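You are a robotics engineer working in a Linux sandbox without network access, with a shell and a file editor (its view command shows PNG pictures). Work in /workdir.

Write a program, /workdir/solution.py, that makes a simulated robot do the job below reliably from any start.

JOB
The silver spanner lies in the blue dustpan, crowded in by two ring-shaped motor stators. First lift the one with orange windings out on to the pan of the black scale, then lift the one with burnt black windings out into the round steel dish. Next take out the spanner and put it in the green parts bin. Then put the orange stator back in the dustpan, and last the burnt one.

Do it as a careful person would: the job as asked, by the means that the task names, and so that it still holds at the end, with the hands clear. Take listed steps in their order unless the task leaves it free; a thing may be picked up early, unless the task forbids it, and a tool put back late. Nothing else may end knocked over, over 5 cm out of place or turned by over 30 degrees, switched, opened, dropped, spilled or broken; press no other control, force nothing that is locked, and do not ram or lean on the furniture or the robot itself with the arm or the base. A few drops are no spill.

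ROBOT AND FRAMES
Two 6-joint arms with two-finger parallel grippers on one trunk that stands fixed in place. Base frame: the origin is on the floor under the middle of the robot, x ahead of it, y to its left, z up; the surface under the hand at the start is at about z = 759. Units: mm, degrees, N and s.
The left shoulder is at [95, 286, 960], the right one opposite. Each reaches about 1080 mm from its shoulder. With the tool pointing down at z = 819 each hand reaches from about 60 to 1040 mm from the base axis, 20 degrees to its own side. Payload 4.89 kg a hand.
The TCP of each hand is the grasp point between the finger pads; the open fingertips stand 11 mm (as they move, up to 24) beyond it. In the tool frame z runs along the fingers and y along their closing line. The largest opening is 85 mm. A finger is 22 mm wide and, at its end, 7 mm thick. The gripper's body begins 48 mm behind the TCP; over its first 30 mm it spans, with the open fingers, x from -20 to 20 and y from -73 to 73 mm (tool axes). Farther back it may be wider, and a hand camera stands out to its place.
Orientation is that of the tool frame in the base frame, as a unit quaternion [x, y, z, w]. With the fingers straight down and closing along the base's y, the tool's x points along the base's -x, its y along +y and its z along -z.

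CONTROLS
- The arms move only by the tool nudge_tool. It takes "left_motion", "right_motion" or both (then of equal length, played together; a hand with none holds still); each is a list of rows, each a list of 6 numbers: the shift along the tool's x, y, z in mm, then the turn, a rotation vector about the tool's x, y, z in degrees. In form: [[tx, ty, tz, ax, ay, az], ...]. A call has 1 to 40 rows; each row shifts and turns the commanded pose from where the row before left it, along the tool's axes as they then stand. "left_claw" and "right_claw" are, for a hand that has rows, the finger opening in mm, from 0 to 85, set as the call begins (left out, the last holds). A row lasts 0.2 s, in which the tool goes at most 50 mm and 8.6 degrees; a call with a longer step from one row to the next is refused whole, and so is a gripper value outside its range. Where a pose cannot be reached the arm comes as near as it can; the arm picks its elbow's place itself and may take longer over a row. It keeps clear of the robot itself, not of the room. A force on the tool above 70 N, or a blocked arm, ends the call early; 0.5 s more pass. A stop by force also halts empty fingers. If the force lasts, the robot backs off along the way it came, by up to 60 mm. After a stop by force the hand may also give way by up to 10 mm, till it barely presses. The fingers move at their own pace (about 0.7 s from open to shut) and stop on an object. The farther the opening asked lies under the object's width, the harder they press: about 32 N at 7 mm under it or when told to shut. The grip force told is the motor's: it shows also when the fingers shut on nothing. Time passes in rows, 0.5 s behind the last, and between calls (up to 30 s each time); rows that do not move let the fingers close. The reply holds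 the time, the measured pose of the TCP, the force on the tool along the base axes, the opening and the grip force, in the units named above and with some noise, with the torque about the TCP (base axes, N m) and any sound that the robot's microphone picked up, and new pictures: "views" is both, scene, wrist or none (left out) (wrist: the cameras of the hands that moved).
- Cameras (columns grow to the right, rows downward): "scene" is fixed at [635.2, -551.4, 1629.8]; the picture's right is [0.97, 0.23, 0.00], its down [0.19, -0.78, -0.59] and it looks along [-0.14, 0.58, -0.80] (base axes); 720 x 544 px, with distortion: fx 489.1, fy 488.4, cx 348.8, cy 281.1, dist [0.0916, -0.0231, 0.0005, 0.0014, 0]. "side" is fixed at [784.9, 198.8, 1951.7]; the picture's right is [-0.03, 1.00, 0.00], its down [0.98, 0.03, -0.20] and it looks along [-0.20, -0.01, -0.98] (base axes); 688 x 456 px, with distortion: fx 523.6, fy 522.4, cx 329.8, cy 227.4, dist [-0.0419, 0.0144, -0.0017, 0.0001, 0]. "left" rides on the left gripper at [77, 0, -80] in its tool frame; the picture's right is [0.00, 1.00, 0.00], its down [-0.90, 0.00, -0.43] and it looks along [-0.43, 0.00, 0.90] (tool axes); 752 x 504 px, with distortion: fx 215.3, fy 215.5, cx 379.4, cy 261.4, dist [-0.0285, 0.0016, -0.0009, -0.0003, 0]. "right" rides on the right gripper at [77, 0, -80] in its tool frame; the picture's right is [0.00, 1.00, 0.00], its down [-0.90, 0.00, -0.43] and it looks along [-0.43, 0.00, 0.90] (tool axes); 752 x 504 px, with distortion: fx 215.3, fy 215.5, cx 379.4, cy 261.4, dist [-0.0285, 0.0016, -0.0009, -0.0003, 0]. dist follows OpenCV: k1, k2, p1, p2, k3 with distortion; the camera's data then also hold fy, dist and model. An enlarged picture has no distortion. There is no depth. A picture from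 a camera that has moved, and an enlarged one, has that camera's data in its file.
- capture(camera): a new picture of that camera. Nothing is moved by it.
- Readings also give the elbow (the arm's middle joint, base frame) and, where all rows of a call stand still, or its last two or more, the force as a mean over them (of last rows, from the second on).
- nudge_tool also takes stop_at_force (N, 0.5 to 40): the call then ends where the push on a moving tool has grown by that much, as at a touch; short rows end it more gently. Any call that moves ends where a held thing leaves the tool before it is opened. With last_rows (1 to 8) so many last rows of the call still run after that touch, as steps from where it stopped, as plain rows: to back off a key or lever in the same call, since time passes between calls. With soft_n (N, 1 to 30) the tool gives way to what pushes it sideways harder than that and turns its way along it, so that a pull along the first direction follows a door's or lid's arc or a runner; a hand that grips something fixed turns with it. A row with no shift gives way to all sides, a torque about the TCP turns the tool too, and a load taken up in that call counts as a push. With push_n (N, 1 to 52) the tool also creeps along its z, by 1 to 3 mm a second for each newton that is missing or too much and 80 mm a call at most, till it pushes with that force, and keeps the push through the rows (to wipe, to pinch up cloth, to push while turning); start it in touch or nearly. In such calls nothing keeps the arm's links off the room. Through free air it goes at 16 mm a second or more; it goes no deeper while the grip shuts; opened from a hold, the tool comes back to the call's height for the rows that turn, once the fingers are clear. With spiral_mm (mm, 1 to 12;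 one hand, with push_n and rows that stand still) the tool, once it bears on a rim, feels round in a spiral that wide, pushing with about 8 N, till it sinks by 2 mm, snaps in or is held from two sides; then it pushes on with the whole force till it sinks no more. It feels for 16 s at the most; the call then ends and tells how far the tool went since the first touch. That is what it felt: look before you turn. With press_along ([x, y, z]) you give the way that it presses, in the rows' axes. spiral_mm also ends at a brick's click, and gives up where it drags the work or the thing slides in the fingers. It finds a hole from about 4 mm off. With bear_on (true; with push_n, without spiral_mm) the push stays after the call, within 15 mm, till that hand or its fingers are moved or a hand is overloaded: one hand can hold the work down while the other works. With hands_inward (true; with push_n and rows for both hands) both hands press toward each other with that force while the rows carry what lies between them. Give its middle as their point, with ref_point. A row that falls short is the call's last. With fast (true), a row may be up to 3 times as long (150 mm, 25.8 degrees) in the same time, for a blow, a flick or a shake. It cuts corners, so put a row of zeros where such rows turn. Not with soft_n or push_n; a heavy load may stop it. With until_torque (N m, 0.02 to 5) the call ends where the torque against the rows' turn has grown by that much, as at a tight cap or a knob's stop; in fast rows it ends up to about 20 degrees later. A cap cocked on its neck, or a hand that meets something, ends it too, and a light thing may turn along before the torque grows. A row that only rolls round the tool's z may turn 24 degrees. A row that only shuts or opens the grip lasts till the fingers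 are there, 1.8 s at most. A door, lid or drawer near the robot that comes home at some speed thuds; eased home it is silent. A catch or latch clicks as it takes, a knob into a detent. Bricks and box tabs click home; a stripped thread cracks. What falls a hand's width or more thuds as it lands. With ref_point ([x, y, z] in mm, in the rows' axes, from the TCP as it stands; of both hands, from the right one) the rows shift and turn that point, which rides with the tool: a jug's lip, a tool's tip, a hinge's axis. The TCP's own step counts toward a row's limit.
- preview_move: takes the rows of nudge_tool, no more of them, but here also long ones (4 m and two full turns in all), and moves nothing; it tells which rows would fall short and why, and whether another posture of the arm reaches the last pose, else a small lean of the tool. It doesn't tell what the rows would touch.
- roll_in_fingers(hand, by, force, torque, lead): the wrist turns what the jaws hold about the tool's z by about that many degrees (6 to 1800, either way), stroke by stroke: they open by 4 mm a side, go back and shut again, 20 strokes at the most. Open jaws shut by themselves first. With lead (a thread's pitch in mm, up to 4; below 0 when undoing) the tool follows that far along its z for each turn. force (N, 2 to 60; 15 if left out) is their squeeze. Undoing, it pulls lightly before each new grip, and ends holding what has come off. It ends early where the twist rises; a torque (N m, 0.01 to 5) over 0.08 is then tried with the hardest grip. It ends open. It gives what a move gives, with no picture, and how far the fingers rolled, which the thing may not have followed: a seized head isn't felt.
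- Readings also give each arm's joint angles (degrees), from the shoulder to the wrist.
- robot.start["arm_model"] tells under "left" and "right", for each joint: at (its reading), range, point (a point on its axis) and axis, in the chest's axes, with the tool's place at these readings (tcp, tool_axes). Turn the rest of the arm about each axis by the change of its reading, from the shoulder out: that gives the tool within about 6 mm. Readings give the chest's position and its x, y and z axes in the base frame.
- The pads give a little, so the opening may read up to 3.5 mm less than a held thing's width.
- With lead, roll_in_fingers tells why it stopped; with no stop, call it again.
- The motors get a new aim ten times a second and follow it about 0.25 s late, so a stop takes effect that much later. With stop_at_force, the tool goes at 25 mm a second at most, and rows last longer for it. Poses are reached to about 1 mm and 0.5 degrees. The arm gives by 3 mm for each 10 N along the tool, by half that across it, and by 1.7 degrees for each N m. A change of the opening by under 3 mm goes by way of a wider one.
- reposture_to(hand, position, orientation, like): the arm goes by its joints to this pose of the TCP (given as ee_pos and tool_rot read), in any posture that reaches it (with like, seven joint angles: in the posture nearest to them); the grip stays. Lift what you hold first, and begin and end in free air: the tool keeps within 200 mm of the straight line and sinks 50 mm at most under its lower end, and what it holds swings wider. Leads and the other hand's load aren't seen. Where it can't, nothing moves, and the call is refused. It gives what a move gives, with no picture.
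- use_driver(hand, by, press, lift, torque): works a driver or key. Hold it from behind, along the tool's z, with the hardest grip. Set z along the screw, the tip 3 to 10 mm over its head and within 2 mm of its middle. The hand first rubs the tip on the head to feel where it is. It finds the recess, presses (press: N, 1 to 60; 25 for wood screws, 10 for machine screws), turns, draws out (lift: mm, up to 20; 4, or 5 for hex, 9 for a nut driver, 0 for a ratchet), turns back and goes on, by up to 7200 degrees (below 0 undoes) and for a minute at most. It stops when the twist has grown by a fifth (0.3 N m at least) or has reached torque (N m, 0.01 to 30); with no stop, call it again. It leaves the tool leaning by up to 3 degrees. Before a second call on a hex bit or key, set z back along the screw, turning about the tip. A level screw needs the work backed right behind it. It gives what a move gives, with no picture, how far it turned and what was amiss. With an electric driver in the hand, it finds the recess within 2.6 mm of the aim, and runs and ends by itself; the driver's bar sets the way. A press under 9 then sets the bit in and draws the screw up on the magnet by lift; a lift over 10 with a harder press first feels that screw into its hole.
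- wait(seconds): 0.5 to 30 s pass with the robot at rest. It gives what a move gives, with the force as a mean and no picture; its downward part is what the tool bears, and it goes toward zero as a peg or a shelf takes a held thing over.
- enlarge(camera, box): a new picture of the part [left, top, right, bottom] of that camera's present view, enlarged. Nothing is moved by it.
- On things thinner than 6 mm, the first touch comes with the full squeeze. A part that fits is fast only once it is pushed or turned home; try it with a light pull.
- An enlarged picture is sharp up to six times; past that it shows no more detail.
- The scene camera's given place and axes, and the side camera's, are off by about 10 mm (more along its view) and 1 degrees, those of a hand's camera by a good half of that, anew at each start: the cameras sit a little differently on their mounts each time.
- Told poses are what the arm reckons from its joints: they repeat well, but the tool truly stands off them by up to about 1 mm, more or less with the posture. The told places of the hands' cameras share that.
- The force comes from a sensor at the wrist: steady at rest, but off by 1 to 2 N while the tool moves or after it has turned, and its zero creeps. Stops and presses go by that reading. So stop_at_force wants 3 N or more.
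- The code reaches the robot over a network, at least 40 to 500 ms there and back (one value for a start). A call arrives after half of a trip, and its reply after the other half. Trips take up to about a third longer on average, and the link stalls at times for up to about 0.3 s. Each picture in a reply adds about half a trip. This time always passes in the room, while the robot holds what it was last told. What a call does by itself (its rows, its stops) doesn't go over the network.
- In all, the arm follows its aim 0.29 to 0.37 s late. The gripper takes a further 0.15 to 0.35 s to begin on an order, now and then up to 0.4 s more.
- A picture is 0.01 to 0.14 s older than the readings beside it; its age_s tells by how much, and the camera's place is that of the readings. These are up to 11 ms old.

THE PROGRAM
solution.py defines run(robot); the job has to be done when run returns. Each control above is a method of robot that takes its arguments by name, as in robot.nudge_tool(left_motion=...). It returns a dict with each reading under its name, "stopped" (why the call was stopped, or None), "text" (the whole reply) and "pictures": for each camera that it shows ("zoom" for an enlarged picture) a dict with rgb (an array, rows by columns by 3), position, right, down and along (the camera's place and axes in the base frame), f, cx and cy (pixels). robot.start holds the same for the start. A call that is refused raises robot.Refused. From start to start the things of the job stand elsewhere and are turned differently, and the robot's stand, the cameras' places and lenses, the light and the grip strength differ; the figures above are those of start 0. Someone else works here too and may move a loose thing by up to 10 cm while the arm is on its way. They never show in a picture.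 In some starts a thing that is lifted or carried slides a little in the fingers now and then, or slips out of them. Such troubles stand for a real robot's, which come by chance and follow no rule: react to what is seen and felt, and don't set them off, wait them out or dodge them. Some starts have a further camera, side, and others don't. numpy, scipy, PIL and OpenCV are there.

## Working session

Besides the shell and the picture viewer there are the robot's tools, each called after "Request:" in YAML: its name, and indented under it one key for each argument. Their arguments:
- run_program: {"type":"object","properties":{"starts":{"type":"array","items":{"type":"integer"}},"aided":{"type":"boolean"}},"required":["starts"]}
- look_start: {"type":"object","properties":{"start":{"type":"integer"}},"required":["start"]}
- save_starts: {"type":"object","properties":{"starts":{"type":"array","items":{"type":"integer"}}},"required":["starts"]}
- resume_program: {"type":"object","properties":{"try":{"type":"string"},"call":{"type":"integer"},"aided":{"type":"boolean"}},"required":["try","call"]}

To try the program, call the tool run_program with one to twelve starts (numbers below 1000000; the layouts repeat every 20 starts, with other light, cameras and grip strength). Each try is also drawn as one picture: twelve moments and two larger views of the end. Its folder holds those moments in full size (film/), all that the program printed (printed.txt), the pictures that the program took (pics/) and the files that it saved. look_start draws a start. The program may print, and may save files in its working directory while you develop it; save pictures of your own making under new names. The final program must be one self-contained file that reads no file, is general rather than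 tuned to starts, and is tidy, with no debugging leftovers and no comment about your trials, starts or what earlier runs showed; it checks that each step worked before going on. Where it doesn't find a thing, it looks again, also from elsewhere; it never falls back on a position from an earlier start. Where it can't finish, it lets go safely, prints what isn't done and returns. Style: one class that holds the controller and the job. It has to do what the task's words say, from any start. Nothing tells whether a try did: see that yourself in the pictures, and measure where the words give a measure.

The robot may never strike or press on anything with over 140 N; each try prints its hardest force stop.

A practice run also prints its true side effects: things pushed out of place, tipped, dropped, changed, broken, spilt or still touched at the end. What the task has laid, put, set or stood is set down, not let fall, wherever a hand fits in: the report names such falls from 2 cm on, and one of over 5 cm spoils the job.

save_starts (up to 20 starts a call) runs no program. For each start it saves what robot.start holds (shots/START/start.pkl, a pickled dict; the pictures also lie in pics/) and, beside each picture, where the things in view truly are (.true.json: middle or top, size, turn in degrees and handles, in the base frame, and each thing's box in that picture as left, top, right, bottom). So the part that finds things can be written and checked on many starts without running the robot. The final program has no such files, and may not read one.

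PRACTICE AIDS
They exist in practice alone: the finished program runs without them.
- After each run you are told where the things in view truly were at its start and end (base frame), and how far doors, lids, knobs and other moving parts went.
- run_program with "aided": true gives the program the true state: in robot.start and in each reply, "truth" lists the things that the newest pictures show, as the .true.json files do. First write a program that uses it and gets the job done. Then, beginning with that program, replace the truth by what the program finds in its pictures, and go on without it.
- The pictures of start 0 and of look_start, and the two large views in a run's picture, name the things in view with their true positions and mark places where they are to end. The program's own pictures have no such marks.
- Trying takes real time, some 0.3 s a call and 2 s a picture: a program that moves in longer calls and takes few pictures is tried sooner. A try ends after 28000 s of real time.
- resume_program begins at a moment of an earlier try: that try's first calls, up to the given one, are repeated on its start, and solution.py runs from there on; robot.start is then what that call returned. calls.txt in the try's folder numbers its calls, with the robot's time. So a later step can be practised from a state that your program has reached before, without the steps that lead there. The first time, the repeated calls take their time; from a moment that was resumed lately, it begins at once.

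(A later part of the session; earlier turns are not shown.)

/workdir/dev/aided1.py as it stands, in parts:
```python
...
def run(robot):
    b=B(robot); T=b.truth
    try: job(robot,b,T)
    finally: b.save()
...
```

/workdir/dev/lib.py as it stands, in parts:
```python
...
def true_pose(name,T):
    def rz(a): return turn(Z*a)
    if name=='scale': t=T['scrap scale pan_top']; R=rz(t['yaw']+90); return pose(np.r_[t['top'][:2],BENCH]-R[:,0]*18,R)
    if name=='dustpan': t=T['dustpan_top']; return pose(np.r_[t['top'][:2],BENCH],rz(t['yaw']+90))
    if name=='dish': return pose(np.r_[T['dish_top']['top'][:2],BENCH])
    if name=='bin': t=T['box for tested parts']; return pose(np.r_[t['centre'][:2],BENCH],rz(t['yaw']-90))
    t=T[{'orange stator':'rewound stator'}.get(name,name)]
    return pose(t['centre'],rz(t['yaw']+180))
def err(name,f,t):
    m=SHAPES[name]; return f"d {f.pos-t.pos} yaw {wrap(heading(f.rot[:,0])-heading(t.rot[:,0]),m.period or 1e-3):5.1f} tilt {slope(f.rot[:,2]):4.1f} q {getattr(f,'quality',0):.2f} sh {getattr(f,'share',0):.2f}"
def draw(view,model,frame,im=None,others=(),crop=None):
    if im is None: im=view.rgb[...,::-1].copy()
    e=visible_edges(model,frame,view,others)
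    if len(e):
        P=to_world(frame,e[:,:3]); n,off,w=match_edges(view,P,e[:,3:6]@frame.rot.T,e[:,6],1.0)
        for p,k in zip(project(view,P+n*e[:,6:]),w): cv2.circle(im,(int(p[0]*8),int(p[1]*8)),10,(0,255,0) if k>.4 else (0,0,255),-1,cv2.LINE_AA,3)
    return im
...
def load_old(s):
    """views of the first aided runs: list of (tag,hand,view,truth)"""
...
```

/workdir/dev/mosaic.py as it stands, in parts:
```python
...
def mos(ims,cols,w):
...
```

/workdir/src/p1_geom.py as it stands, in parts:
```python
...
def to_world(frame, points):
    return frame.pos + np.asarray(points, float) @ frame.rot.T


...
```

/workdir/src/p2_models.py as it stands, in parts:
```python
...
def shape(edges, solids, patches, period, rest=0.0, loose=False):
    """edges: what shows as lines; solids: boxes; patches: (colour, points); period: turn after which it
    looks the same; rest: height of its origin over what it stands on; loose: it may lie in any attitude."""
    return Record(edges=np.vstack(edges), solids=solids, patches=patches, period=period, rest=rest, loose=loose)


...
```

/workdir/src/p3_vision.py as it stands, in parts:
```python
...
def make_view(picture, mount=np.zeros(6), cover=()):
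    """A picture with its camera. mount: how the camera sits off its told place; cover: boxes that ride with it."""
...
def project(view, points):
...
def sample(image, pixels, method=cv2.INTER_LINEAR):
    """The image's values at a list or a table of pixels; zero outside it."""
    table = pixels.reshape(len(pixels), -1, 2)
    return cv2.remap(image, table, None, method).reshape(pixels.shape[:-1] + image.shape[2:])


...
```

```bash
cd /workdir && cat dev/lib.py dev/cal2.py dev/calib.py dev/baseq.py dev/truth_tab.py dev/mosaic.py; cat /tmp/t1.py; cat dev/aided1.py
```

```text
import pickle,sys,time,glob
for f in sorted(glob.glob('/workdir/src/p[1-4]*.py')): exec(compile(open(f).read(),f,'exec'))
np.set_printoptions(precision=1,suppress=True,linewidth=200)
from truth_tab import truth
from mosaic import mos
import cal2
def true_pose(name,T):
    def rz(a): return turn(Z*a)
    if name=='scale': t=T['scrap scale pan_top']; R=rz(t['yaw']+90); return pose(np.r_[t['top'][:2],BENCH]-R[:,0]*18,R)
    if name=='dustpan': t=T['dustpan_top']; return pose(np.r_[t['top'][:2],BENCH],rz(t['yaw']+90))
    if name=='dish': return pose(np.r_[T['dish_top']['top'][:2],BENCH])
    if name=='bin': t=T['box for tested parts']; return pose(np.r_[t['centre'][:2],BENCH],rz(t['yaw']-90))
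    t=T[{'orange stator':'rewound stator'}.get(name,name)]
    return pose(t['centre'],rz(t['yaw']+180))
def err(name,f,t):
    m=SHAPES[name]; return f"d {f.pos-t.pos} yaw {wrap(heading(f.rot[:,0])-heading(t.rot[:,0]),m.period or 1e-3):5.1f} tilt {slope(f.rot[:,2]):4.1f} q {getattr(f,'quality',0):.2f} sh {getattr(f,'share',0):.2f}"
def draw(view,model,frame,im=None,others=(),crop=None):
    if im is None: im=view.rgb[...,::-1].copy()
    e=visible_edges(model,frame,view,others)
    if len(e):
        P=to_world(frame,e[:,:3]); n,off,w=match_edges(view,P,e[:,3:6]@frame.rot.T,e[:,6],1.0)
        for p,k in zip(project(view,P+n*e[:,6:]),w): cv2.circle(im,(int(p[0]*8),int(p[1]*8)),10,(0,255,0) if k>.4 else (0,0,255),-1,cv2.LINE_AA,3)
    return im
_c={}
def load_old(s):
    """views of the first aided runs: list of (tag,hand,view,truth)"""
    L=pickle.load(open(f'/workdir/runs/004_start{s}/log.pkl','rb'))
    fix={h:cal2.calibrate([cal2.View(o['pictures'][h]) for t,o in L if t.startswith('cal') or t=='start'],(420,1000,-650,900))[0] for h in('right','left')}
    T=truth(s); out=[]; last={}
    for t,o in L:
        if 'right_ee_pos' in o: last=o
        for x in o.get('truth') or []: T=dict(T); T[x['name']+('_top' if 'top' in x else '')]=x
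        for c,p in o.get('pictures',{}).items():
            h=min(('left','right'),key=lambda h:np.linalg.norm(np.array(last[h+'_ee_pos'])-p['position']))
            if c in('scene','side'): continue
            tool=pose(last[h+'_ee_pos'],Rotation.from_quat(last[h+'_tool_rot']).as_matrix())
            cover=placed(tool,hand_solids(min(85,last[h+'_width']))[:8])
            out.append((t,h,(p,fix[h],cover),T))
    return out
from calib import *
def tracks(a,b,box,z=775,res=1.5):
    A,oa,ua=a.ortho(box,z,res); B,ob,ub=b.ortho(box,z,res)
    def prep(I,ok,uv):
        g=cv2.cvtColor(I,cv2.COLOR_RGB2GRAY).astype(np.float32); g=cv2.GaussianBlur(g,(0,0),0.8)
        fing=(uv[...,1]>290)
        return g,cv2.erode((ok&~fing).astype(np.uint8),np.ones((17,17),np.uint8))
    ga,ma=prep(A,oa,ua); gb,mb=prep(B,ob,ub)
    pts=cv2.goodFeaturesToTrack(ga,250,0.01,6,mask=ma&mb,blockSize=7)
    out=[]
    if pts is None: return np.zeros((0,4))
    w,r=8,20
    for c,rw in pts[:,0].astype(int):
        if min(c,rw)<w+r or rw>=ga.shape[0]-w-r or c>=ga.shape[1]-w-r: continue
        m=cv2.matchTemplate(gb[rw-w-r:rw+w+r+1,c-w-r:c+w+r+1],ga[rw-w:rw+w+1,c-w:c+w+1],cv2.TM_CCOEFF_NORMED)
        i,j=np.unravel_index(m.argmax(),m.shape)
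        if m[i,j]<0.8 or min(i,j)==0 or max(i,j)==2*r: continue
        g=np.array([m[i+1,j]-m[i-1,j],m[i,j+1]-m[i,j-1]])/2
        hx=(m[i+1,j+1]+m[i-1,j-1]-m[i+1,j-1]-m[i-1,j+1])/4
        H=np.array([[m[i+1,j]+m[i-1,j]-2*m[i,j],hx],[hx,m[i,j+1]+m[i,j-1]-2*m[i,j]]])
        if np.linalg.eigvalsh(H)[1]>-0.01: continue
        d=np.array([i-r,j-r])-np.linalg.solve(H,g)
        Pa=np.array([box[0]+rw*res,box[2]+c*res,z]); Pb=Pa+[d[0]*res,d[1]*res,0]
        out.append(np.r_[a.proj(Pa),b.proj(Pb)])
    return np.array(out).reshape(-1,4)
def calibrate(views,box,verbose=False,sub=None):
    M=[]
    for i in range(len(views)):
        for j in range(i+1,len(views)):
            t=tracks(views[i],views[j],box)
            if len(t): M.append((i,j,views[i].norm(t[:,:2]),views[j].norm(t[:,2:])))
    def gaps(x,withz=False):
        for v in views: v.set(x)
        out=[];Z=[]
        for i,j,na,nb in M:
            da=na@views[i].R.T; db=nb@views[j].R.T; n=np.cross(da,db); n/=np.linalg.norm(n,axis=1)[:,None]
            out.append(n@(views[j].p-views[i].p))
        return np.concatenate(out)
    x=np.zeros(6)
    for sc in (4,1.5,0.6):
        r=least_squares(lambda x:np.r_[gaps(x),0.3*x/np.array([6,6,6,.6,.6,.6])],x,loss='cauchy',f_scale=sc); x=r.x
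    g=gaps(x); J=r.jac; cov=np.linalg.inv(J.T@J)*0.6**2
    return x,len(g),np.mean(abs(g)<0.8),np.sqrt(np.diag(cov))
if __name__=='__main__':
  for run in sys.argv[1:]:
    L=pickle.load(open(run+'/log.pkl','rb'))
    for h in ['right','left']:
        V=[View(o['pictures'][h]) for t,o in L if t.startswith('cal') or t=='start']
        t0=time.time(); print(run,h,*calibrate(V,(420,1000,-650,900)),round(time.time()-t0,1))
import numpy as np, cv2, pickle, sys, time
from scipy.spatial.transform import Rotation as Rot
from scipy.optimize import least_squares
np.set_printoptions(precision=2,suppress=True,linewidth=200)
class View:
    def __init__(s,p,fix=None):
        s.rgb=p['rgb']; s.R0=np.column_stack([p['right'],p['down'],p['along']]); s.p0=np.array(p['position'],float)
        u,_,vt=np.linalg.svd(s.R0); s.R0=u@vt
        s.f=np.array([p['f'],p.get('fy',p['f'])]); s.c=np.array([p['cx'],p['cy']]); s.d=np.array(p.get('dist',np.zeros(5)),float)
        s.set(np.zeros(6) if fix is None else fix)
    def set(s,fix): s.p=s.p0+s.R0@fix[:3]; s.R=s.R0@Rot.from_rotvec(np.radians(fix[3:6])).as_matrix()
    def proj(s,P):
        q=(np.asarray(P,float)-s.p)@s.R; z=np.maximum(q[...,2],1e-3); x=q[...,0]/z; y=q[...,1]/z
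        k1,k2,p1,p2,k3=s.d; r=np.minimum(x*x+y*y,6); g=1+r*(k1+r*(k2+r*k3))
        return np.stack([x*g+2*p1*x*y+p2*(r+2*x*x),y*g+p1*(r+2*y*y)+2*p2*x*y],-1)*s.f+s.c
    def norm(s,uv):
        K=np.array([[s.f[0],0,s.c[0]],[0,s.f[1],s.c[1]],[0,0,1]])
        n=cv2.undistortPointsIter(np.asarray(uv,np.float64).reshape(-1,1,2),K,s.d,None,None,(3,30,1e-9))[:,0]
        return np.column_stack([n,np.ones(len(n))])
    def ortho(s,box,z,res):
        xs=np.arange(box[0],box[1],res); ys=np.arange(box[2],box[3],res)
        P=np.stack(list(np.meshgrid(xs,ys,indexing='ij'))+[np.full((len(xs),len(ys)),z)],-1)
        uv=s.proj(P).astype(np.float32)
        ok=(uv[...,0]>2)&(uv[...,0]<s.rgb.shape[1]-3)&(uv[...,1]>2)&(uv[...,1]<s.rgb.shape[0]-3)
        return cv2.remap(s.rgb,uv[...,0],uv[...,1],cv2.INTER_CUBIC),ok,uv
if __name__=='__main__':
    from mosaic import mos
    L=pickle.load(open(sys.argv[1]+'/log.pkl','rb'))
    ims=[]
    for h in ['right','left']:
        for t,o in L:
            if t.startswith('cal'):
                ims.append(o['pictures'][h]['rgb'][...,::-1])
    cv2.imwrite('view/a.png',mos(ims,4,480))
import numpy as np, pickle, math
from scipy.spatial.transform import Rotation as Rot
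DOWN=np.diag([-1.,1.,-1.])
def ori(yaw=0,lean=0,roll=0):
    return Rot.from_euler('z',yaw,degrees=True).as_matrix()@Rot.from_euler('y',-lean,degrees=True).as_matrix()@Rot.from_euler('x',roll,degrees=True).as_matrix()@DOWN
class B:
    def __init__(s,robot):
        s.r=robot; s.last=dict(robot.start); s.log=[('start',robot.start)]; s.truth={}
        s.note(robot.start)
    def note(s,o):
        for k,v in o.items():
            if k not in('pictures','text'): s.last[k]=v
        for t in (o.get('truth') or []):
            if isinstance(t,dict): s.truth[t['name']+('_top' if 'top' in t else '')]=t
        return o
    def pose(s,h): return np.array(s.last[h+'_ee_pos'],float),Rot.from_quat(s.last[h+'_tool_rot']).as_matrix()
    def rows(s,h,p,R,step=40,astep=7):
        p0,R0=s.pose(h); rv=Rot.from_matrix(R0.T@R).as_rotvec()
        n=max(1,int(math.ceil(max(np.linalg.norm(p-p0)/step,np.degrees(np.linalg.norm(rv))/astep))))
        out=[];Rk=R0
        for i in range(n):
            out.append([float(x) for x in list(Rk.T@((p-p0)/n))+list(np.degrees(rv)/n)]); Rk=Rk@Rot.from_rotvec(rv/n).as_matrix()
        return out
    def move(s,h,p,R,claw=None,step=40,tag='',still=0,**k):
        a={h+'_motion':s.rows(h,np.array(p,float),R,step)+[[0.]*6]*still}
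        if claw is not None: a[h+'_claw']=claw
        o=s.note(s.r.nudge_tool(**a,**k)); s.log.append((tag,o))
        pass
        return o
    def cap(s,c,tag=''):
        o=s.note(s.r.capture(camera=c)); s.log.append((tag,o)); return o['pictures'][c]
    def zoom(s,c,box,tag=''):
        o=s.note(s.r.enlarge(camera=c,box=[int(b) for b in box])); s.log.append((tag,o)); return o['pictures']['zoom']
    def save(s): pickle.dump(s.log,open('log.pkl','wb'))
def proj(c,P):
    d=np.asarray(P,float)-c['position']; z=d@c['along']; x=d@c['right']/z; y=d@c['down']/z
    return np.stack([c['cx']+c['f']*x,c['cy']+c['f']*y],-1)
import json,glob,pickle,sys
def truth(s):
    T={}
    for f in glob.glob(f'shots/{s}/pics/*.true.json'):
        for t in json.load(open(f))['things']:
            T[t['name']+('_top' if 'top' in t else '')]=t
    return T
if __name__=='__main__':
  for s in map(int,sys.argv[1:]):
    T=truth(s); d=pickle.load(open(f'shots/{s}/start.pkl','rb'))
    print('==',s,'L',d['left_ee_pos'],d['left_tool_rot'],'R',d['right_ee_pos'],d['right_tool_rot'],'chest',d['chest position'], list(d['pictures']), 'scene',d['pictures']['scene']['position'], 'f',d['pictures']['right']['f'],d['pictures']['right']['rgb'].shape)
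    for k in sorted(T):
        t=T[k]; print('   ',k.ljust(26),t.get('centre',t.get('top')),t.get('size'),t.get('yaw'),t.get('tilt'),t.get('foot_top_z'),t.get('handles',''))
import pickle,sys,cv2,numpy as np
def mos(ims,cols,w):
    out=[]
    for im in ims:
        h=int(w*0.72)
        s=min(w/im.shape[1],h/im.shape[0])
        r=cv2.resize(im,None,fx=s,fy=s,interpolation=cv2.INTER_AREA)
        c=np.zeros((h,w,3),np.uint8); c[:r.shape[0],:r.shape[1]]=r[:h,:w]; out.append(c)
    while len(out)%cols: out.append(np.zeros_like(out[0]))
    return np.vstack([np.hstack(out[i:i+cols]) for i in range(0,len(out),cols)])
if __name__=='__main__':
  for cam in ['scene','side','right','left']:
    ims=[]
    for s in range(20):
        d=pickle.load(open(f'shots/{s}/start.pkl','rb'))
        im=d['pictures'][cam]['rgb'][...,::-1].copy()
        cv2.putText(im,str(s),(10,50),0,1.6,(0,0,255),3)
        ims.append(im)
    cv2.imwrite(f'view/m_{cam}.png',mos(ims,4,480))
import sys; sys.path.insert(0,'dev')
from lib import *
ims=[]
for s in (6,9,13):
    D=load_old(s); T=D[0][3]
    V={h:[make_view(*v) for t,hh,v,_ in D if hh==h and t.startswith('cal')] for h in('left','right')}
    for n,h in (('scale','right'),('dustpan','right'),('dish','left'),('bin','left'),('orange stator','right'),('spanner','right')):
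        t=true_pose(n,T); t0=time.time(); f=fit(SHAPES[n],t,V[h]); print(s,n,err(n,f,t),round(time.time()-t0,2))
    if s==9:
        for v in (V['right'][0],V['right'][3],V['left'][0],V['left'][2]):
            im=None
            for n in('scale','dustpan','dish','bin'): im=draw(v,SHAPES[n],true_pose(n,T),im)
            im[v.clear==0]//=2; im[v.clear==0]+=60
            ims.append(im[20:380])
cv2.imwrite('view/c.png',np.vstack([np.hstack(ims[:2]),np.hstack(ims[2:])]))
import numpy as np, pickle, math
from scipy.spatial.transform import Rotation as Rot
DOWN=np.diag([-1.,1.,-1.])
def ori(yaw=0,lean=0,roll=0):
    return Rot.from_euler('z',yaw,degrees=True).as_matrix()@Rot.from_euler('y',-lean,degrees=True).as_matrix()@Rot.from_euler('x',roll,degrees=True).as_matrix()@DOWN
class B:
    def __init__(s,robot):
        s.r=robot; s.last=dict(robot.start); s.log=[('start',robot.start)]; s.truth={}
        s.note(robot.start)
    def note(s,o):
        for k,v in o.items():
            if k not in('pictures','text'): s.last[k]=v
        for t in (o.get('truth') or []):
            if isinstance(t,dict): s.truth[t['name']+('_top' if 'top' in t else '')]=t
        return o
    def pose(s,h): return np.array(s.last[h+'_ee_pos'],float),Rot.from_quat(s.last[h+'_tool_rot']).as_matrix()
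    def rows(s,h,p,R,step=40,astep=7):
        p0,R0=s.pose(h); rv=Rot.from_matrix(R0.T@R).as_rotvec()
        n=max(1,int(math.ceil(max(np.linalg.norm(p-p0)/step,np.degrees(np.linalg.norm(rv))/astep))))
        out=[];Rk=R0
        for i in range(n):
            out.append([float(x) for x in list(Rk.T@((p-p0)/n))+list(np.degrees(rv)/n)]); Rk=Rk@Rot.from_rotvec(rv/n).as_matrix()
        return out
    def move(s,h,p,R,claw=None,step=40,tag='',still=0,**k):
        a={h+'_motion':s.rows(h,np.array(p,float),R,step)+[[0.]*6]*still}
        if claw is not None: a[h+'_claw']=claw
        o=s.note(s.r.nudge_tool(**a,**k)); s.log.append((tag,o))
        print(tag,h,'t',o['time_s'],'aim',np.round(p,1),'got',o[h+'_ee_pos'],o[h+'_tool_rot'],'F',o[h+'_force'],'w',o[h+'_width'],o[h+'_grip_force'],o['stopped'])
        return o
    def cap(s,c,tag=''):
        o=s.note(s.r.capture(camera=c)); s.log.append((tag,o)); return o['pictures'][c]
    def zoom(s,c,box,tag=''):
        o=s.note(s.r.enlarge(camera=c,box=[int(b) for b in box])); s.log.append((tag,o)); return o['pictures']['zoom']
    def save(s): pickle.dump(s.log,open('log.pkl','wb'))
def proj(c,P):
    d=np.asarray(P,float)-c['position']; z=d@c['along']; x=d@c['right']/z; y=d@c['down']/z
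    return np.stack([c['cx']+c['f']*x,c['cy']+c['f']*y],-1)
def wrap(a,p): return (a+p/2)%p-p/2
def run(robot):
    b=B(robot); T=b.truth
    try: job(robot,b,T)
    finally: b.save()
def job(robot,b,T):
    seen={}
    note0=b.note
    def note(o):
        note0(o)
        for n in ['rewound stator','burnt stator','spanner','dish_top','dustpan_top','scrap scale pan_top','box for tested parts']:
            if n in T:
                c=np.array(T[n].get('centre',T[n].get('top')))
                if n in seen and np.linalg.norm(seen[n]-c)>3 and n!=seen.get('held'): print('   EVENT moved',n,seen[n],'->',c,T[n]['yaw'],T[n].get('tilt'),'t',o['time_s'])
                seen[n]=c
        return o
    b.note=note
    def st(n): t=T[n]; print('   TRUE',n,t.get('centre',t.get('top')),t['yaw'],t.get('tilt'),t.get('foot_top_z')); return np.array(t.get('centre',t.get('top'))),t['yaw']
    def mv(h,p,R,**k):
        o=b.move(h,p,R,**k)
        for key in o:
            if 'sound' in key or 'heard' in key: print('   SOUND',o[key])
        return o
    def zoom(h,P,half,tag):
        p,R=b.pose(h); c=dict(position=p+R@[77,0,-80],right=R@[0,1,0],down=R@[-.903,0,-.43],along=R@[-.43,0,.903],f=215.3,cx=379.4,cy=261.4)
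        u=proj(c,P); u=np.clip(u,[half,half*.67],[752-half,504-half*.67])
        b.zoom(h,[u[0]-half,u[1]-half*.67,u[0]+half,u[1]+half*.67],tag)
    def park(h):
        p,R=b.pose(h)
        mv(h,[min(p[0],560),p[1],max(p[2],960)],ori(0),tag='back')
        mv(h,[480,-430 if h=='right' else 520,1080],ori(0),tag='park')
    def pick(h,n,yaw0,lean=0):
        for a in range(4):
            c,y=st(n); sp=n=='spanner'
            yaw=yaw0+wrap(y-yaw0,180 if sp else 90); R=ori(yaw,lean)
            p,_=b.pose(h)
            if p[2]<900: mv(h,[p[0],p[1],900],b.pose(h)[1],tag='rise')
            mv(h,[c[0]-10,c[1]+(-60 if h=='right' or c[1]>pan[1]+150 else 60),c[2]+150],R,claw=85,tag='lookA',still=2)
            zoom(h,c,150,'A '+n)
            c2,y2=st(n)
            if np.linalg.norm(c2-c)>2: print('   MOVED'); continue
            mv(h,[c[0],c[1],c[2]+70],R,claw=40 if sp else 85,tag='near',still=2)
            zoom(h,c,190,'B '+n)
            c2,y2=st(n)
            if np.linalg.norm(c2-c)>2: print('   MOVED'); continue
            mv(h,[c[0],c[1],c[2]+42],R,tag='near2')
            if sp:
                mv(h,[c[0],c[1],c[2]+10],R,tag='touch',step=4,stop_at_force=4)
                p,_=b.pose(h); mv(h,p+[0,0,3],R,tag='ease',still=2)
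            else: mv(h,[c[0],c[1],c[2]+1],R,tag='down',step=5,stop_at_force=6)
            p,_=b.pose(h); seen['held']=n
            o=robot.nudge_tool(**{h+'_motion':[[0]*6]*3,h+'_claw':0}); b.note(o); b.log.append(('shut',o)); print('shut',o['time_s'],o[h+'_ee_pos'],o[h+'_width'],o[h+'_grip_force'],o[h+'_mean force']); st(n)
            o=mv(h,p+[0,0,15],R,tag='lift',step=8,still=3,views='wrist'); print('   mean',o.get(h+'_mean force'),o[h+'_moment']); st(n)
            if o[h+'_width']>5 and not o['stopped']: return R
            print('   EVENT no grip',o['stopped'])
            mv(h,p+[0,0,40],R,claw=85,tag='fail')
    def lost(h,n,o):
        print('   EVENT LOST',n,o['stopped'],o[h+'_ee_pos'],o[h+'_width']); b.note(robot.wait(seconds=1.5)); b.cap('scene','lost'); b.cap(h,'lost'); st(n); t=T[n]; print('   EVENT lies',t['centre'],t['yaw'],t['tilt'],t['foot_top_z'])
    def carry(h,n,pts):
        for i,(p,R) in enumerate(pts):
            o=mv(h,p,R,tag='carry',step=25,**({'views':'wrist','still':2} if i==len(pts)-1 else {})); c,_=st(n)
            if o['stopped'] or o[h+'_width']<5: lost(h,n,o); return False
        print('   EVENT inhand',n,np.round(b.pose(h)[1].T@(c-b.pose(h)[0]),0),T[n]['tilt'])
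        return True
    def put(h,n,xy,z,R,opening):
        o=mv(h,[xy[0],xy[1],z+22],R,tag='low',step=12,still=2)
        if not o['stopped']: o=mv(h,[xy[0],xy[1],z-18],R,tag='set',step=3,stop_at_force=4); st(n)
        if o[h+'_width']<5 or (o['stopped'] and 'as was asked' not in o['stopped']): lost(h,n,o)
        p,_=b.pose(h)
        o=robot.nudge_tool(**{h+'_motion':[[0]*6]*3,h+'_claw':opening}); b.note(o)
        mv(h,[p[0],p[1],930],R,tag='off',step=20,still=2); zoom(h,[p[0],p[1],780],190,'C '+n); st(n); seen['held']=None
    def transfer(h,n,dest,zc,yaw0,yaw1,zput,lean=0):
        for a in range(3):
            R=pick(h,n,yaw0,lean)
            if R is None: return
            p,_=b.pose(h); xy=dest(); R1=ori(yaw1(),lean)
            pts=[([p[0],p[1],zc],R)]
            if n=='spanner': pts+=[([min(p[0],xy[0])-60,xy[1]-200,zc],ori(90)),([min(p[0],xy[0])-60,xy[1]-80,zc],ori((90+yaw1())/2))]
            if not carry(h,n,pts+[([xy[0],xy[1],zc],R1)]): continue
            xy2=dest()
            if np.linalg.norm(xy2-xy)>2:
                print('   DEST MOVED'); R1=ori(yaw1(),lean)
                if not carry(h,n,[([xy2[0],xy2[1],zc],R1)]): continue
            put(h,n,xy2,zput,R1,35 if n=='spanner' else 85); return
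    pan=st('dustpan_top')[0]
    for k,(dr,dl) in enumerate([(([-90,-200,1010],(0,0,0)),([-90,300,1010],(0,0,0))),
                  (([-110,-260,960],(45,20,0)),([-110,160,960],(45,20,0))),
                  (([-110,-60,960],(-45,20,0)),([-130,400,990],(-45,20,0))),
                  (([-30,-100,960],(0,-10,0)),([-60,420,1020],(0,-10,0)))]):
        P={'right':np.array([pan[0]+dr[0][0],pan[1]+dr[0][1],dr[0][2]]),'left':np.array([pan[0]+dl[0][0],pan[1]+dl[0][1],dl[0][2]])}
        rr=b.rows('right',P['right'],ori(*dr[1])); rl=b.rows('left',P['left'],ori(*dl[1])); n=max(len(rr),len(rl))+2
        o=robot.nudge_tool(right_motion=rr+[[0]*6]*(n-len(rr)),left_motion=rl+[[0]*6]*(n-len(rl)),views='wrist'); b.note(o); b.log.append((f'cal{k}',o)); print('cal',o['stopped'],o['right_ee_pos'],o['left_ee_pos'])
    park('left')
    O,Bu='rewound stator','burnt stator'
    transfer('right',O,lambda:st('scrap scale pan_top')[0],835,0,lambda:0,802,lean=8)
    park('right')
    def dish(): return st('dish_top')[0]+[0,4,0]
    over=np.linalg.norm(dish()-st('dustpan_top')[0])<280
    transfer('left',Bu,dish,865,0,lambda:90 if over else 0,797)
    def byaw(): return wrap(T['box for tested parts']['yaw']+90-45,180)+45
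    transfer('left','spanner',lambda:st('box for tested parts')[0],930,90,byaw,787)
    park('left')
    transfer('right',O,lambda:st('dustpan_top')[0]+[50,0,0],835,0,lambda:0,787,lean=8)
    park('right')
    transfer('left',Bu,lambda:st('dustpan_top')[0]+[-50,0,0],865,90 if over else 0,lambda:0,787)
    park('left')
```

View /workdir/view/c.png

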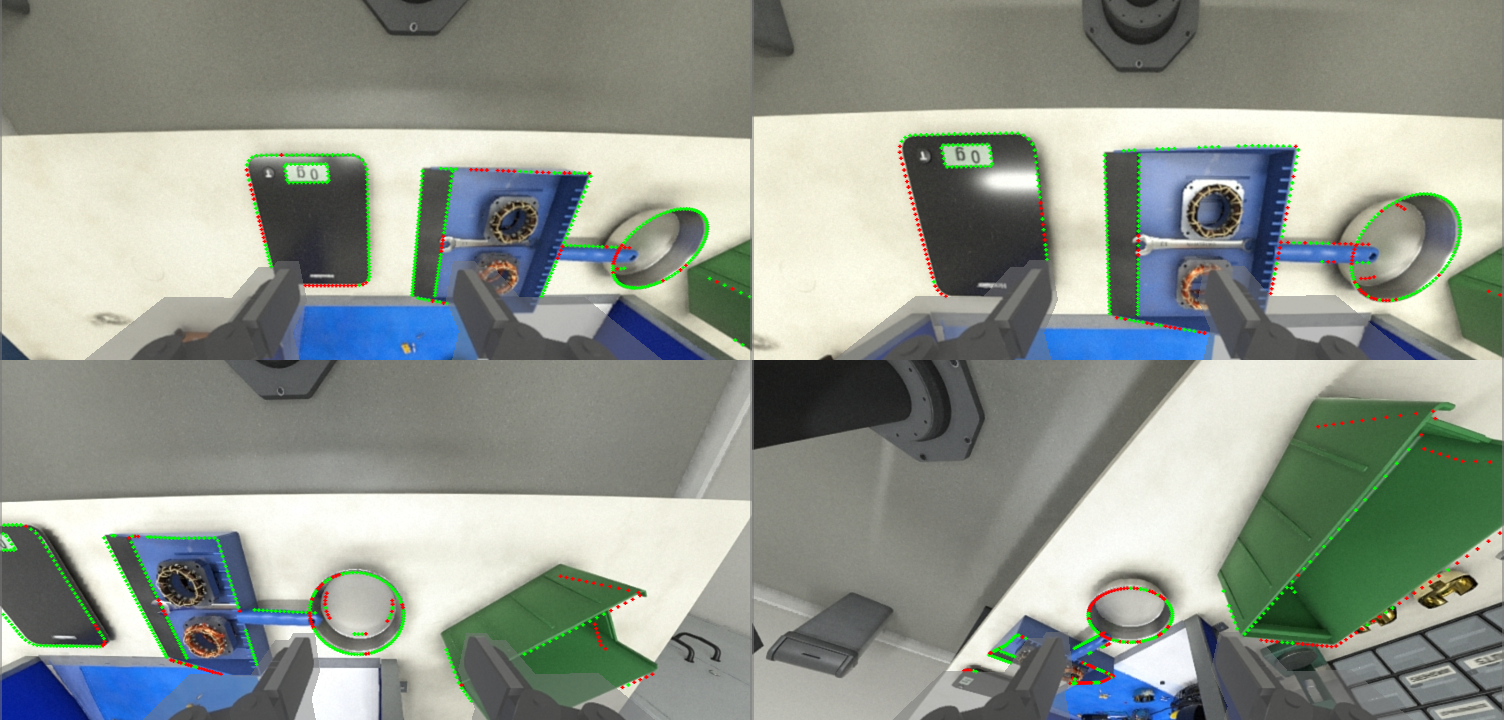

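```bash
cd /workdir && cat > /tmp/t2.py <<'E'
import sys; sys.path.insert(0,'dev')
from lib import *
ims=[]
import pickle
for s in (1,2,4,6,7,9,13,19):
    D=load_old(s); pickle.dump(D,open(f'/tmp/old{s}.pkl','wb')); T=D[0][3]
    print(s,[ (t,h[0]) for t,h,v,_ in D][:60] if s==1 else '', T['box for tested parts'])
    V=[make_view(*v) for t,hh,v,_ in D if hh=='left' and t.startswith('cal')]
    for v in (V[1],V[3]):
        tp=true_pose('bin',T); c=project(v,tp.pos+Z*60).astype(int)
        im=draw(v,SHAPES['bin'],tp)
        im=cv2.copyMakeBorder(im,300,300,300,300,0)[c[1]+300-130:c[1]+300+130,c[0]+300-180:c[0]+300+180]
        ims.append(im)
cv2.imwrite('view/a.png',mos(ims,4,480))
E
python /tmp/t2.py
```

```text
1 [('start', 'r'), ('start', 'l'), ('cal0', 'r'), ('cal0', 'l'), ('cal1', 'r'), ('cal1', 'l'), ('cal2', 'r'), ('cal2', 'l'), ('cal3', 'r'), ('cal3', 'l'), ('A rewound stator', 'r'), ('B rewound stator', 'r'), ('lift', 'r'), ('carry', 'r'), ('C rewound stator', 'r'), ('A burnt stator', 'l'), ('B burnt stator', 'l'), ('lift', 'l'), ('carry', 'l'), ('C burnt stator', 'l'), ('A spanner', 'l'), ('B spanner', 'l'), ('lift', 'l'), ('carry', 'l'), ('C spanner', 'l'), ('A rewound stator', 'r'), ('B rewound stator', 'r'), ('lift', 'r'), ('carry', 'r'), ('C rewound stator', 'r'), ('A burnt stator', 'l'), ('B burnt stator', 'l'), ('lift', 'l'), ('carry', 'l'), ('C burnt stator', 'l')] {'name': 'box for tested parts', 'centre': [612.0, 573.0, 821.0], 'size': [150.0, 235.0, 125.0], 'yaw': -170.0, 'tilt': 0, 'foot_top_z': [759.0, 884.0], 'handles': [[591.0, 685.0, 824.0]]}
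2  {'name': 'box for tested parts', 'centre': [769.0, 472.0, 823.0], 'size': [150.0, 235.0, 125.0], 'yaw': 58.0, 'tilt': 1, 'foot_top_z': [759.0, 887.0], 'handles': [[867.0, 412.0, 827.0]]}
4  {'name': 'box for tested parts', 'centre': [729.0, 459.0, 821.0], 'size': [150.0, 235.0, 125.0], 'yaw': 116.0, 'tilt': 0, 'foot_top_z': [759.0, 884.0], 'handles': [[832.0, 510.0, 824.0]]}
6  {'name': 'box for tested parts', 'centre': [595.0, 711.0, 821.0], 'size': [150.0, 235.0, 125.0], 'yaw': -116.0, 'tilt': 0, 'foot_top_z': [759.0, 884.0], 'handles': [[492.0, 762.0, 824.0]]}
7  {'name': 'box for tested parts', 'centre': [721.0, 666.0, 821.0], 'size': [150.0, 235.0, 125.0], 'yaw': -67.0, 'tilt': 0, 'foot_top_z': [759.0, 884.0], 'handles': [[616.0, 620.0, 824.0]]}
9  {'name': 'box for tested parts', 'centre': [803.0, 606.0, 821.0], 'size': [150.0, 235.0, 125.0], 'yaw': -144.0, 'tilt': 0, 'foot_top_z': [759.0, 884.0], 'handles': [[736.0, 698.0, 824.0]]}
13  {'name': 'box for tested parts', 'centre': [651.0, 625.0, 821.0], 'size': [150.0, 235.0, 125.0], 'yaw': -70.0, 'tilt': 0, 'foot_top_z': [759.0, 884.0], 'handles': [[544.0, 585.0, 824.0]]}
19  {'name': 'box for tested parts', 'centre': [725.0, 516.0, 821.0], 'size': [150.0, 235.0, 125.0], 'yaw': -90.0, 'tilt': 0, 'foot_top_z': [759.0, 884.0], 'handles': [[611.0, 516.0, 824.0]]}
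```

View /workdir/view/a.png

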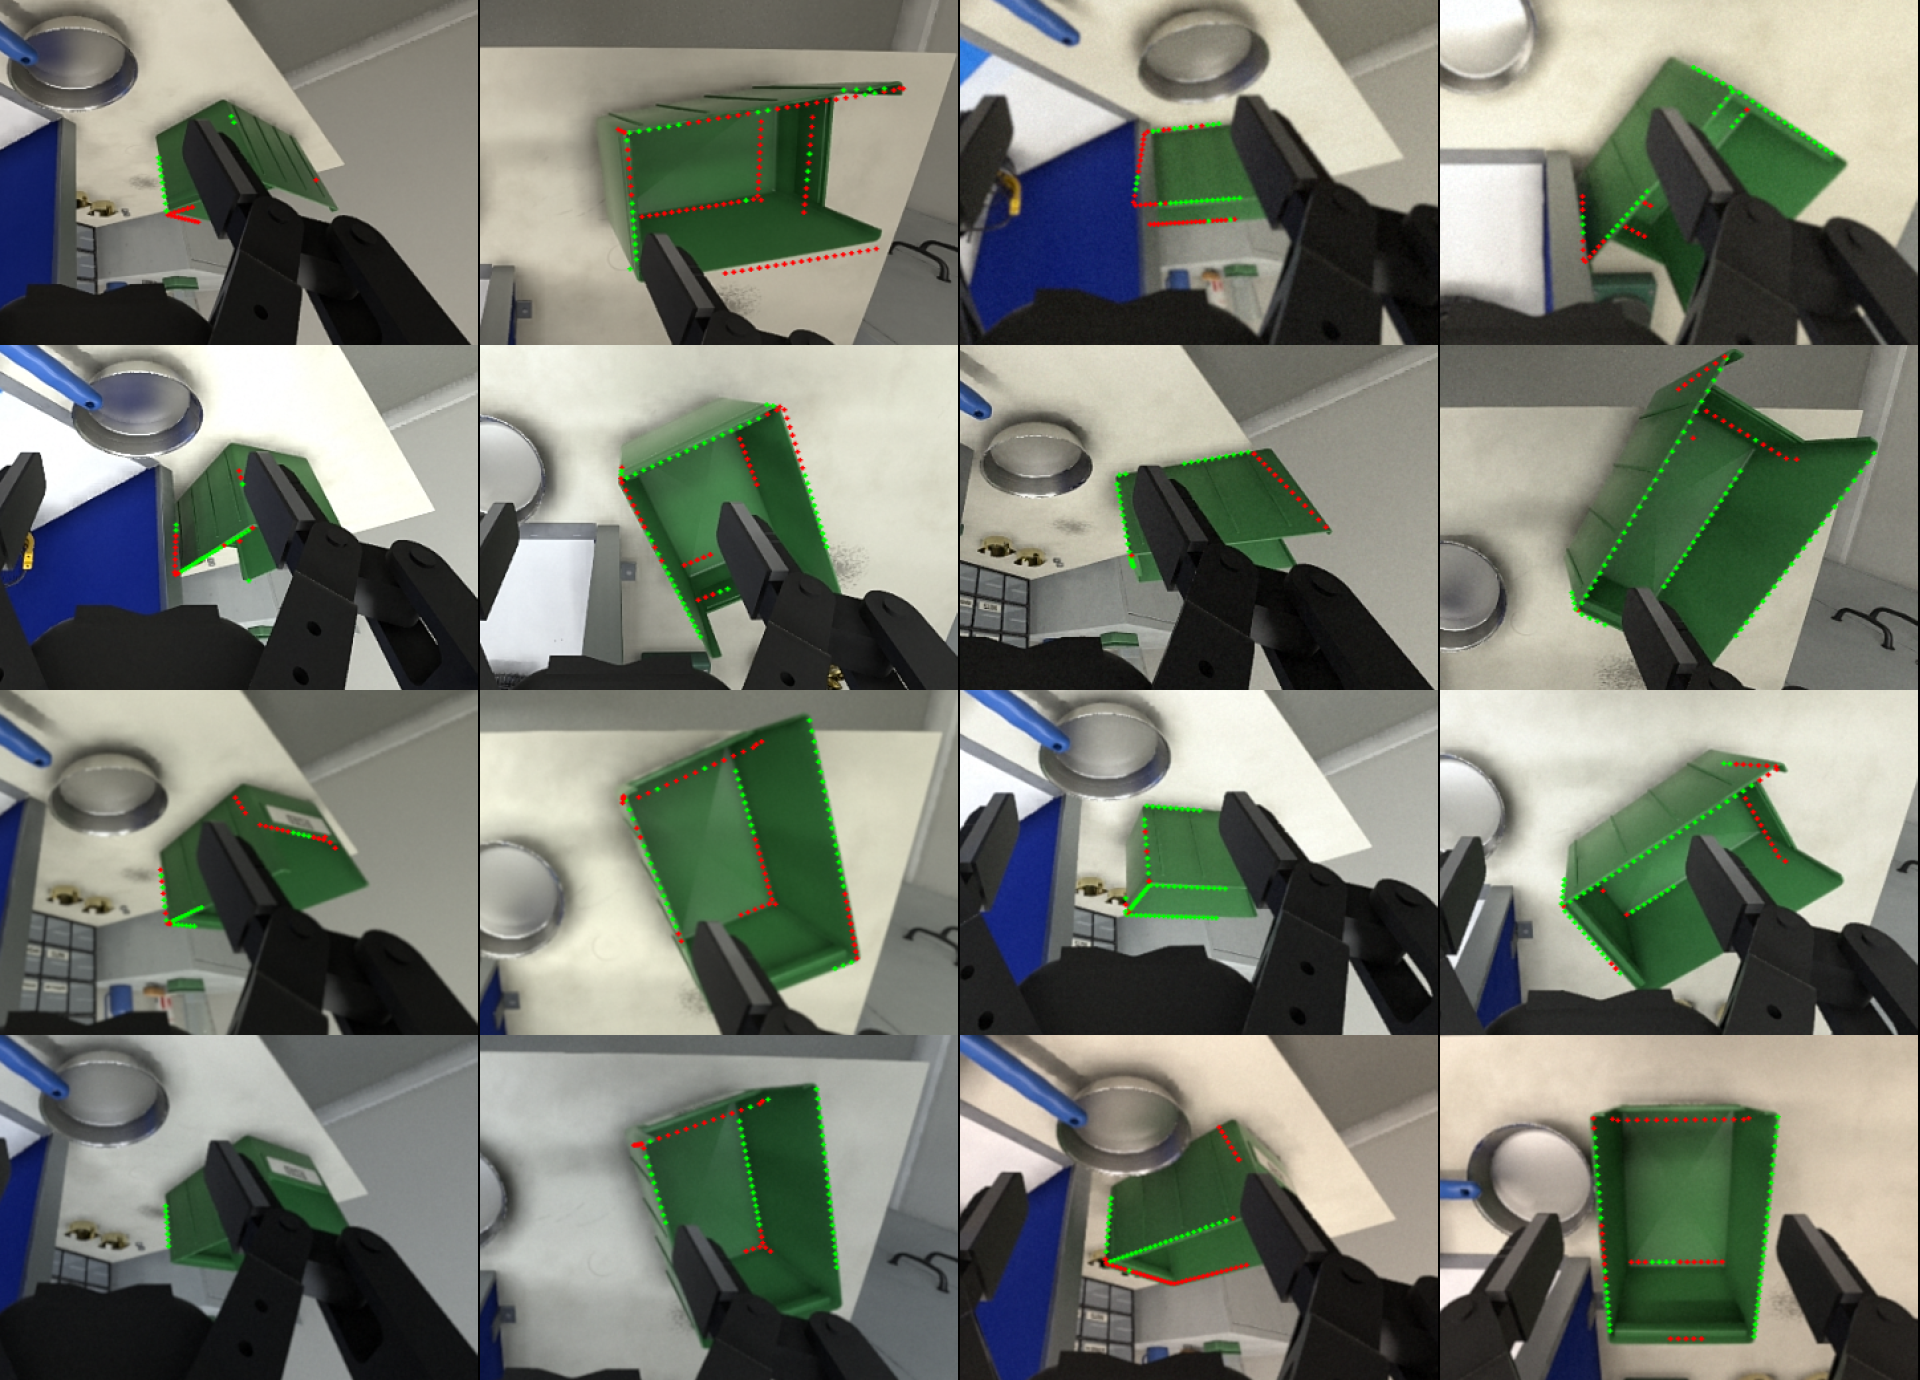

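```bash
cd /workdir && cat > /tmp/t3.py <<'E'
import sys; sys.path.insert(0,'dev')
from lib import *
import pickle
def strength(view,P,Tn):
    px=project(view,P); run=project(view,P+Tn)-px
    a=2*np.arctan2(run[...,0],-run[...,1])
    sh=px.shape[:-1]
    f=sample(view.edges,px.reshape(sh[0],-1,2)).reshape(sh+(2,)); c=sample(view.clear,px.reshape(sh[0],-1,2),cv2.INTER_NEAREST).reshape(sh)
    al=np.maximum(f[...,0]*np.cos(a)+f[...,1]*np.sin(a),0)
    return (al/(al+4*view.grain**2)*c)
acc={}
U=np.arange(-135,135,1.); Zs=np.arange(-10,135,1.)
for s in (1,4,6,7,9,13,19):
    D=pickle.load(open(f'/tmp/old{s}.pkl','rb')); T=D[0][3]
    V=[make_view(*v) for t,hh,v,TT in D if hh=='left' and (t.startswith('cal') or t in('start',))]
    f=fit(SHAPES['bin'],true_pose('bin',T),V,reach=4); print(s,err('bin',f,true_pose('bin',T)))
    d=fit(SHAPES['dish'],true_pose('dish',T),V,reach=4); print(s,err('dish',d,true_pose('dish',T)))
    for v in V:
        u,z,w=np.meshgrid(U,Zs,np.linspace(-55,55,12),indexing='ij')
        acc['binx']=acc.get('binx',0)+strength(v,to_world(f,np.stack([u,w,z],-1)),f.rot[:,1]).mean(2)
        acc['biny']=acc.get('biny',0)+strength(v,to_world(f,np.stack([w*1.5,u,z],-1)),f.rot[:,0]).mean(2)
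        r,z,a=np.meshgrid(np.arange(30,90,.25),np.arange(-10,55,.25),np.linspace(0,6.28,24,endpoint=False),indexing='ij')
        acc['dish']=acc.get('dish',0)+strength(v,to_world(d,np.stack([r*np.cos(a),r*np.sin(a),z],-1)),np.stack([-np.sin(a),np.cos(a),0*a],-1)).mean(2)
ims=[]
for k,a in acc.items():
    pk=np.argwhere((a==ndimage.maximum_filter(a,7)));pk=pk[np.argsort(-a[tuple(pk.T)])[:10]]
    print(k,[((U[i],Zs[j]) if k!='dish' else (30+i/4,j/4-10),round(float(a[i,j]),1)) for i,j in pk])
    im=cv2.applyColorMap((255*a/a.max()).astype(np.uint8).T[::-1].copy(),cv2.COLORMAP_JET); ims.append(cv2.resize(im,None,fx=3,fy=3))
cv2.imwrite('view/a.png',mos(ims,3,640))
E
python /tmp/t3.py | sed 's/np.float64//g'
```

```text
1 d [-5.91 -2.65  0.  ] yaw   0.7 tilt  0.0 q 0.59 sh 0.60
1 d [-1.96  1.95  0.  ] yaw   0.0 tilt  0.0 q 0.54 sh 0.78
4 d [-1.43 -1.46  0.  ] yaw   1.2 tilt  0.0 q 0.67 sh 0.58
4 d [-0.25 -2.14  0.  ] yaw   0.0 tilt  0.0 q 0.55 sh 0.77
6 d [-1.07  0.9   0.  ] yaw  -0.2 tilt  0.0 q 0.71 sh 0.59
6 d [-4.04  0.06  0.  ] yaw   0.0 tilt  0.0 q 0.53 sh 0.77
7 d [2.33 2.89 0.  ] yaw   1.2 tilt  0.0 q 0.59 sh 0.57
7 d [-0.65 -0.22  0.  ] yaw   0.0 tilt  0.0 q 0.46 sh 0.77
9 d [-2.58  0.92  0.  ] yaw   0.7 tilt  0.0 q 0.59 sh 0.44
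9 d [-2.75  0.22  0.  ] yaw   0.0 tilt  0.0 q 0.50 sh 0.77
13 d [0.65 1.2  0.  ] yaw   0.5 tilt  0.0 q 0.66 sh 0.60
13 d [-0.01 -1.1   0.  ] yaw   0.0 tilt  0.0 q 0.46 sh 0.78
19 d [7.54 2.8  0.  ] yaw  -0.1 tilt  0.0 q 0.45 sh 0.47
19 d [-1.93 -0.94  0.  ] yaw   0.0 tilt  0.0 q 0.40 sh 0.78
binx [(((-117.0), (122.0)), 19.7), (((-110.0), (112.0)), 19.7), (((120.0), (62.0)), 19.6), (((-114.0), (116.0)), 18.4), (((-114.0), (0.0)), 17.1), (((-117.0), (106.0)), 16.7), (((117.0), (-3.0)), 16.0), (((111.0), (3.0)), 15.3), (((125.0), (50.0)), 15.0), (((127.0), (18.0)), 14.1)]
biny [(((71.0), (-2.0)), 22.0), (((75.0), (125.0)), 20.9), (((-73.0), (124.0)), 19.9), (((-66.0), (6.0)), 17.6), (((97.0), (38.0)), 11.5), (((82.0), (105.0)), 9.9), (((96.0), (67.0)), 9.8), (((92.0), (57.0)), 9.7), (((94.0), (62.0)), 9.7), (((90.0), (93.0)), 9.5)]
dish [(((62.75), (13.0)), 27.1), (((73.5), (36.75)), 26.3), (((74.25), (39.75)), 25.9), (((73.5), (41.5)), 25.9), (((72.75), (2.25)), 23.3), (((71.75), (1.5)), 23.3), (((71.75), (2.5)), 23.3), (((45.5), (40.75)), 10.5), (((86.5), (52.5)), 10.4), (((85.75), (50.5)), 10.3)]
```

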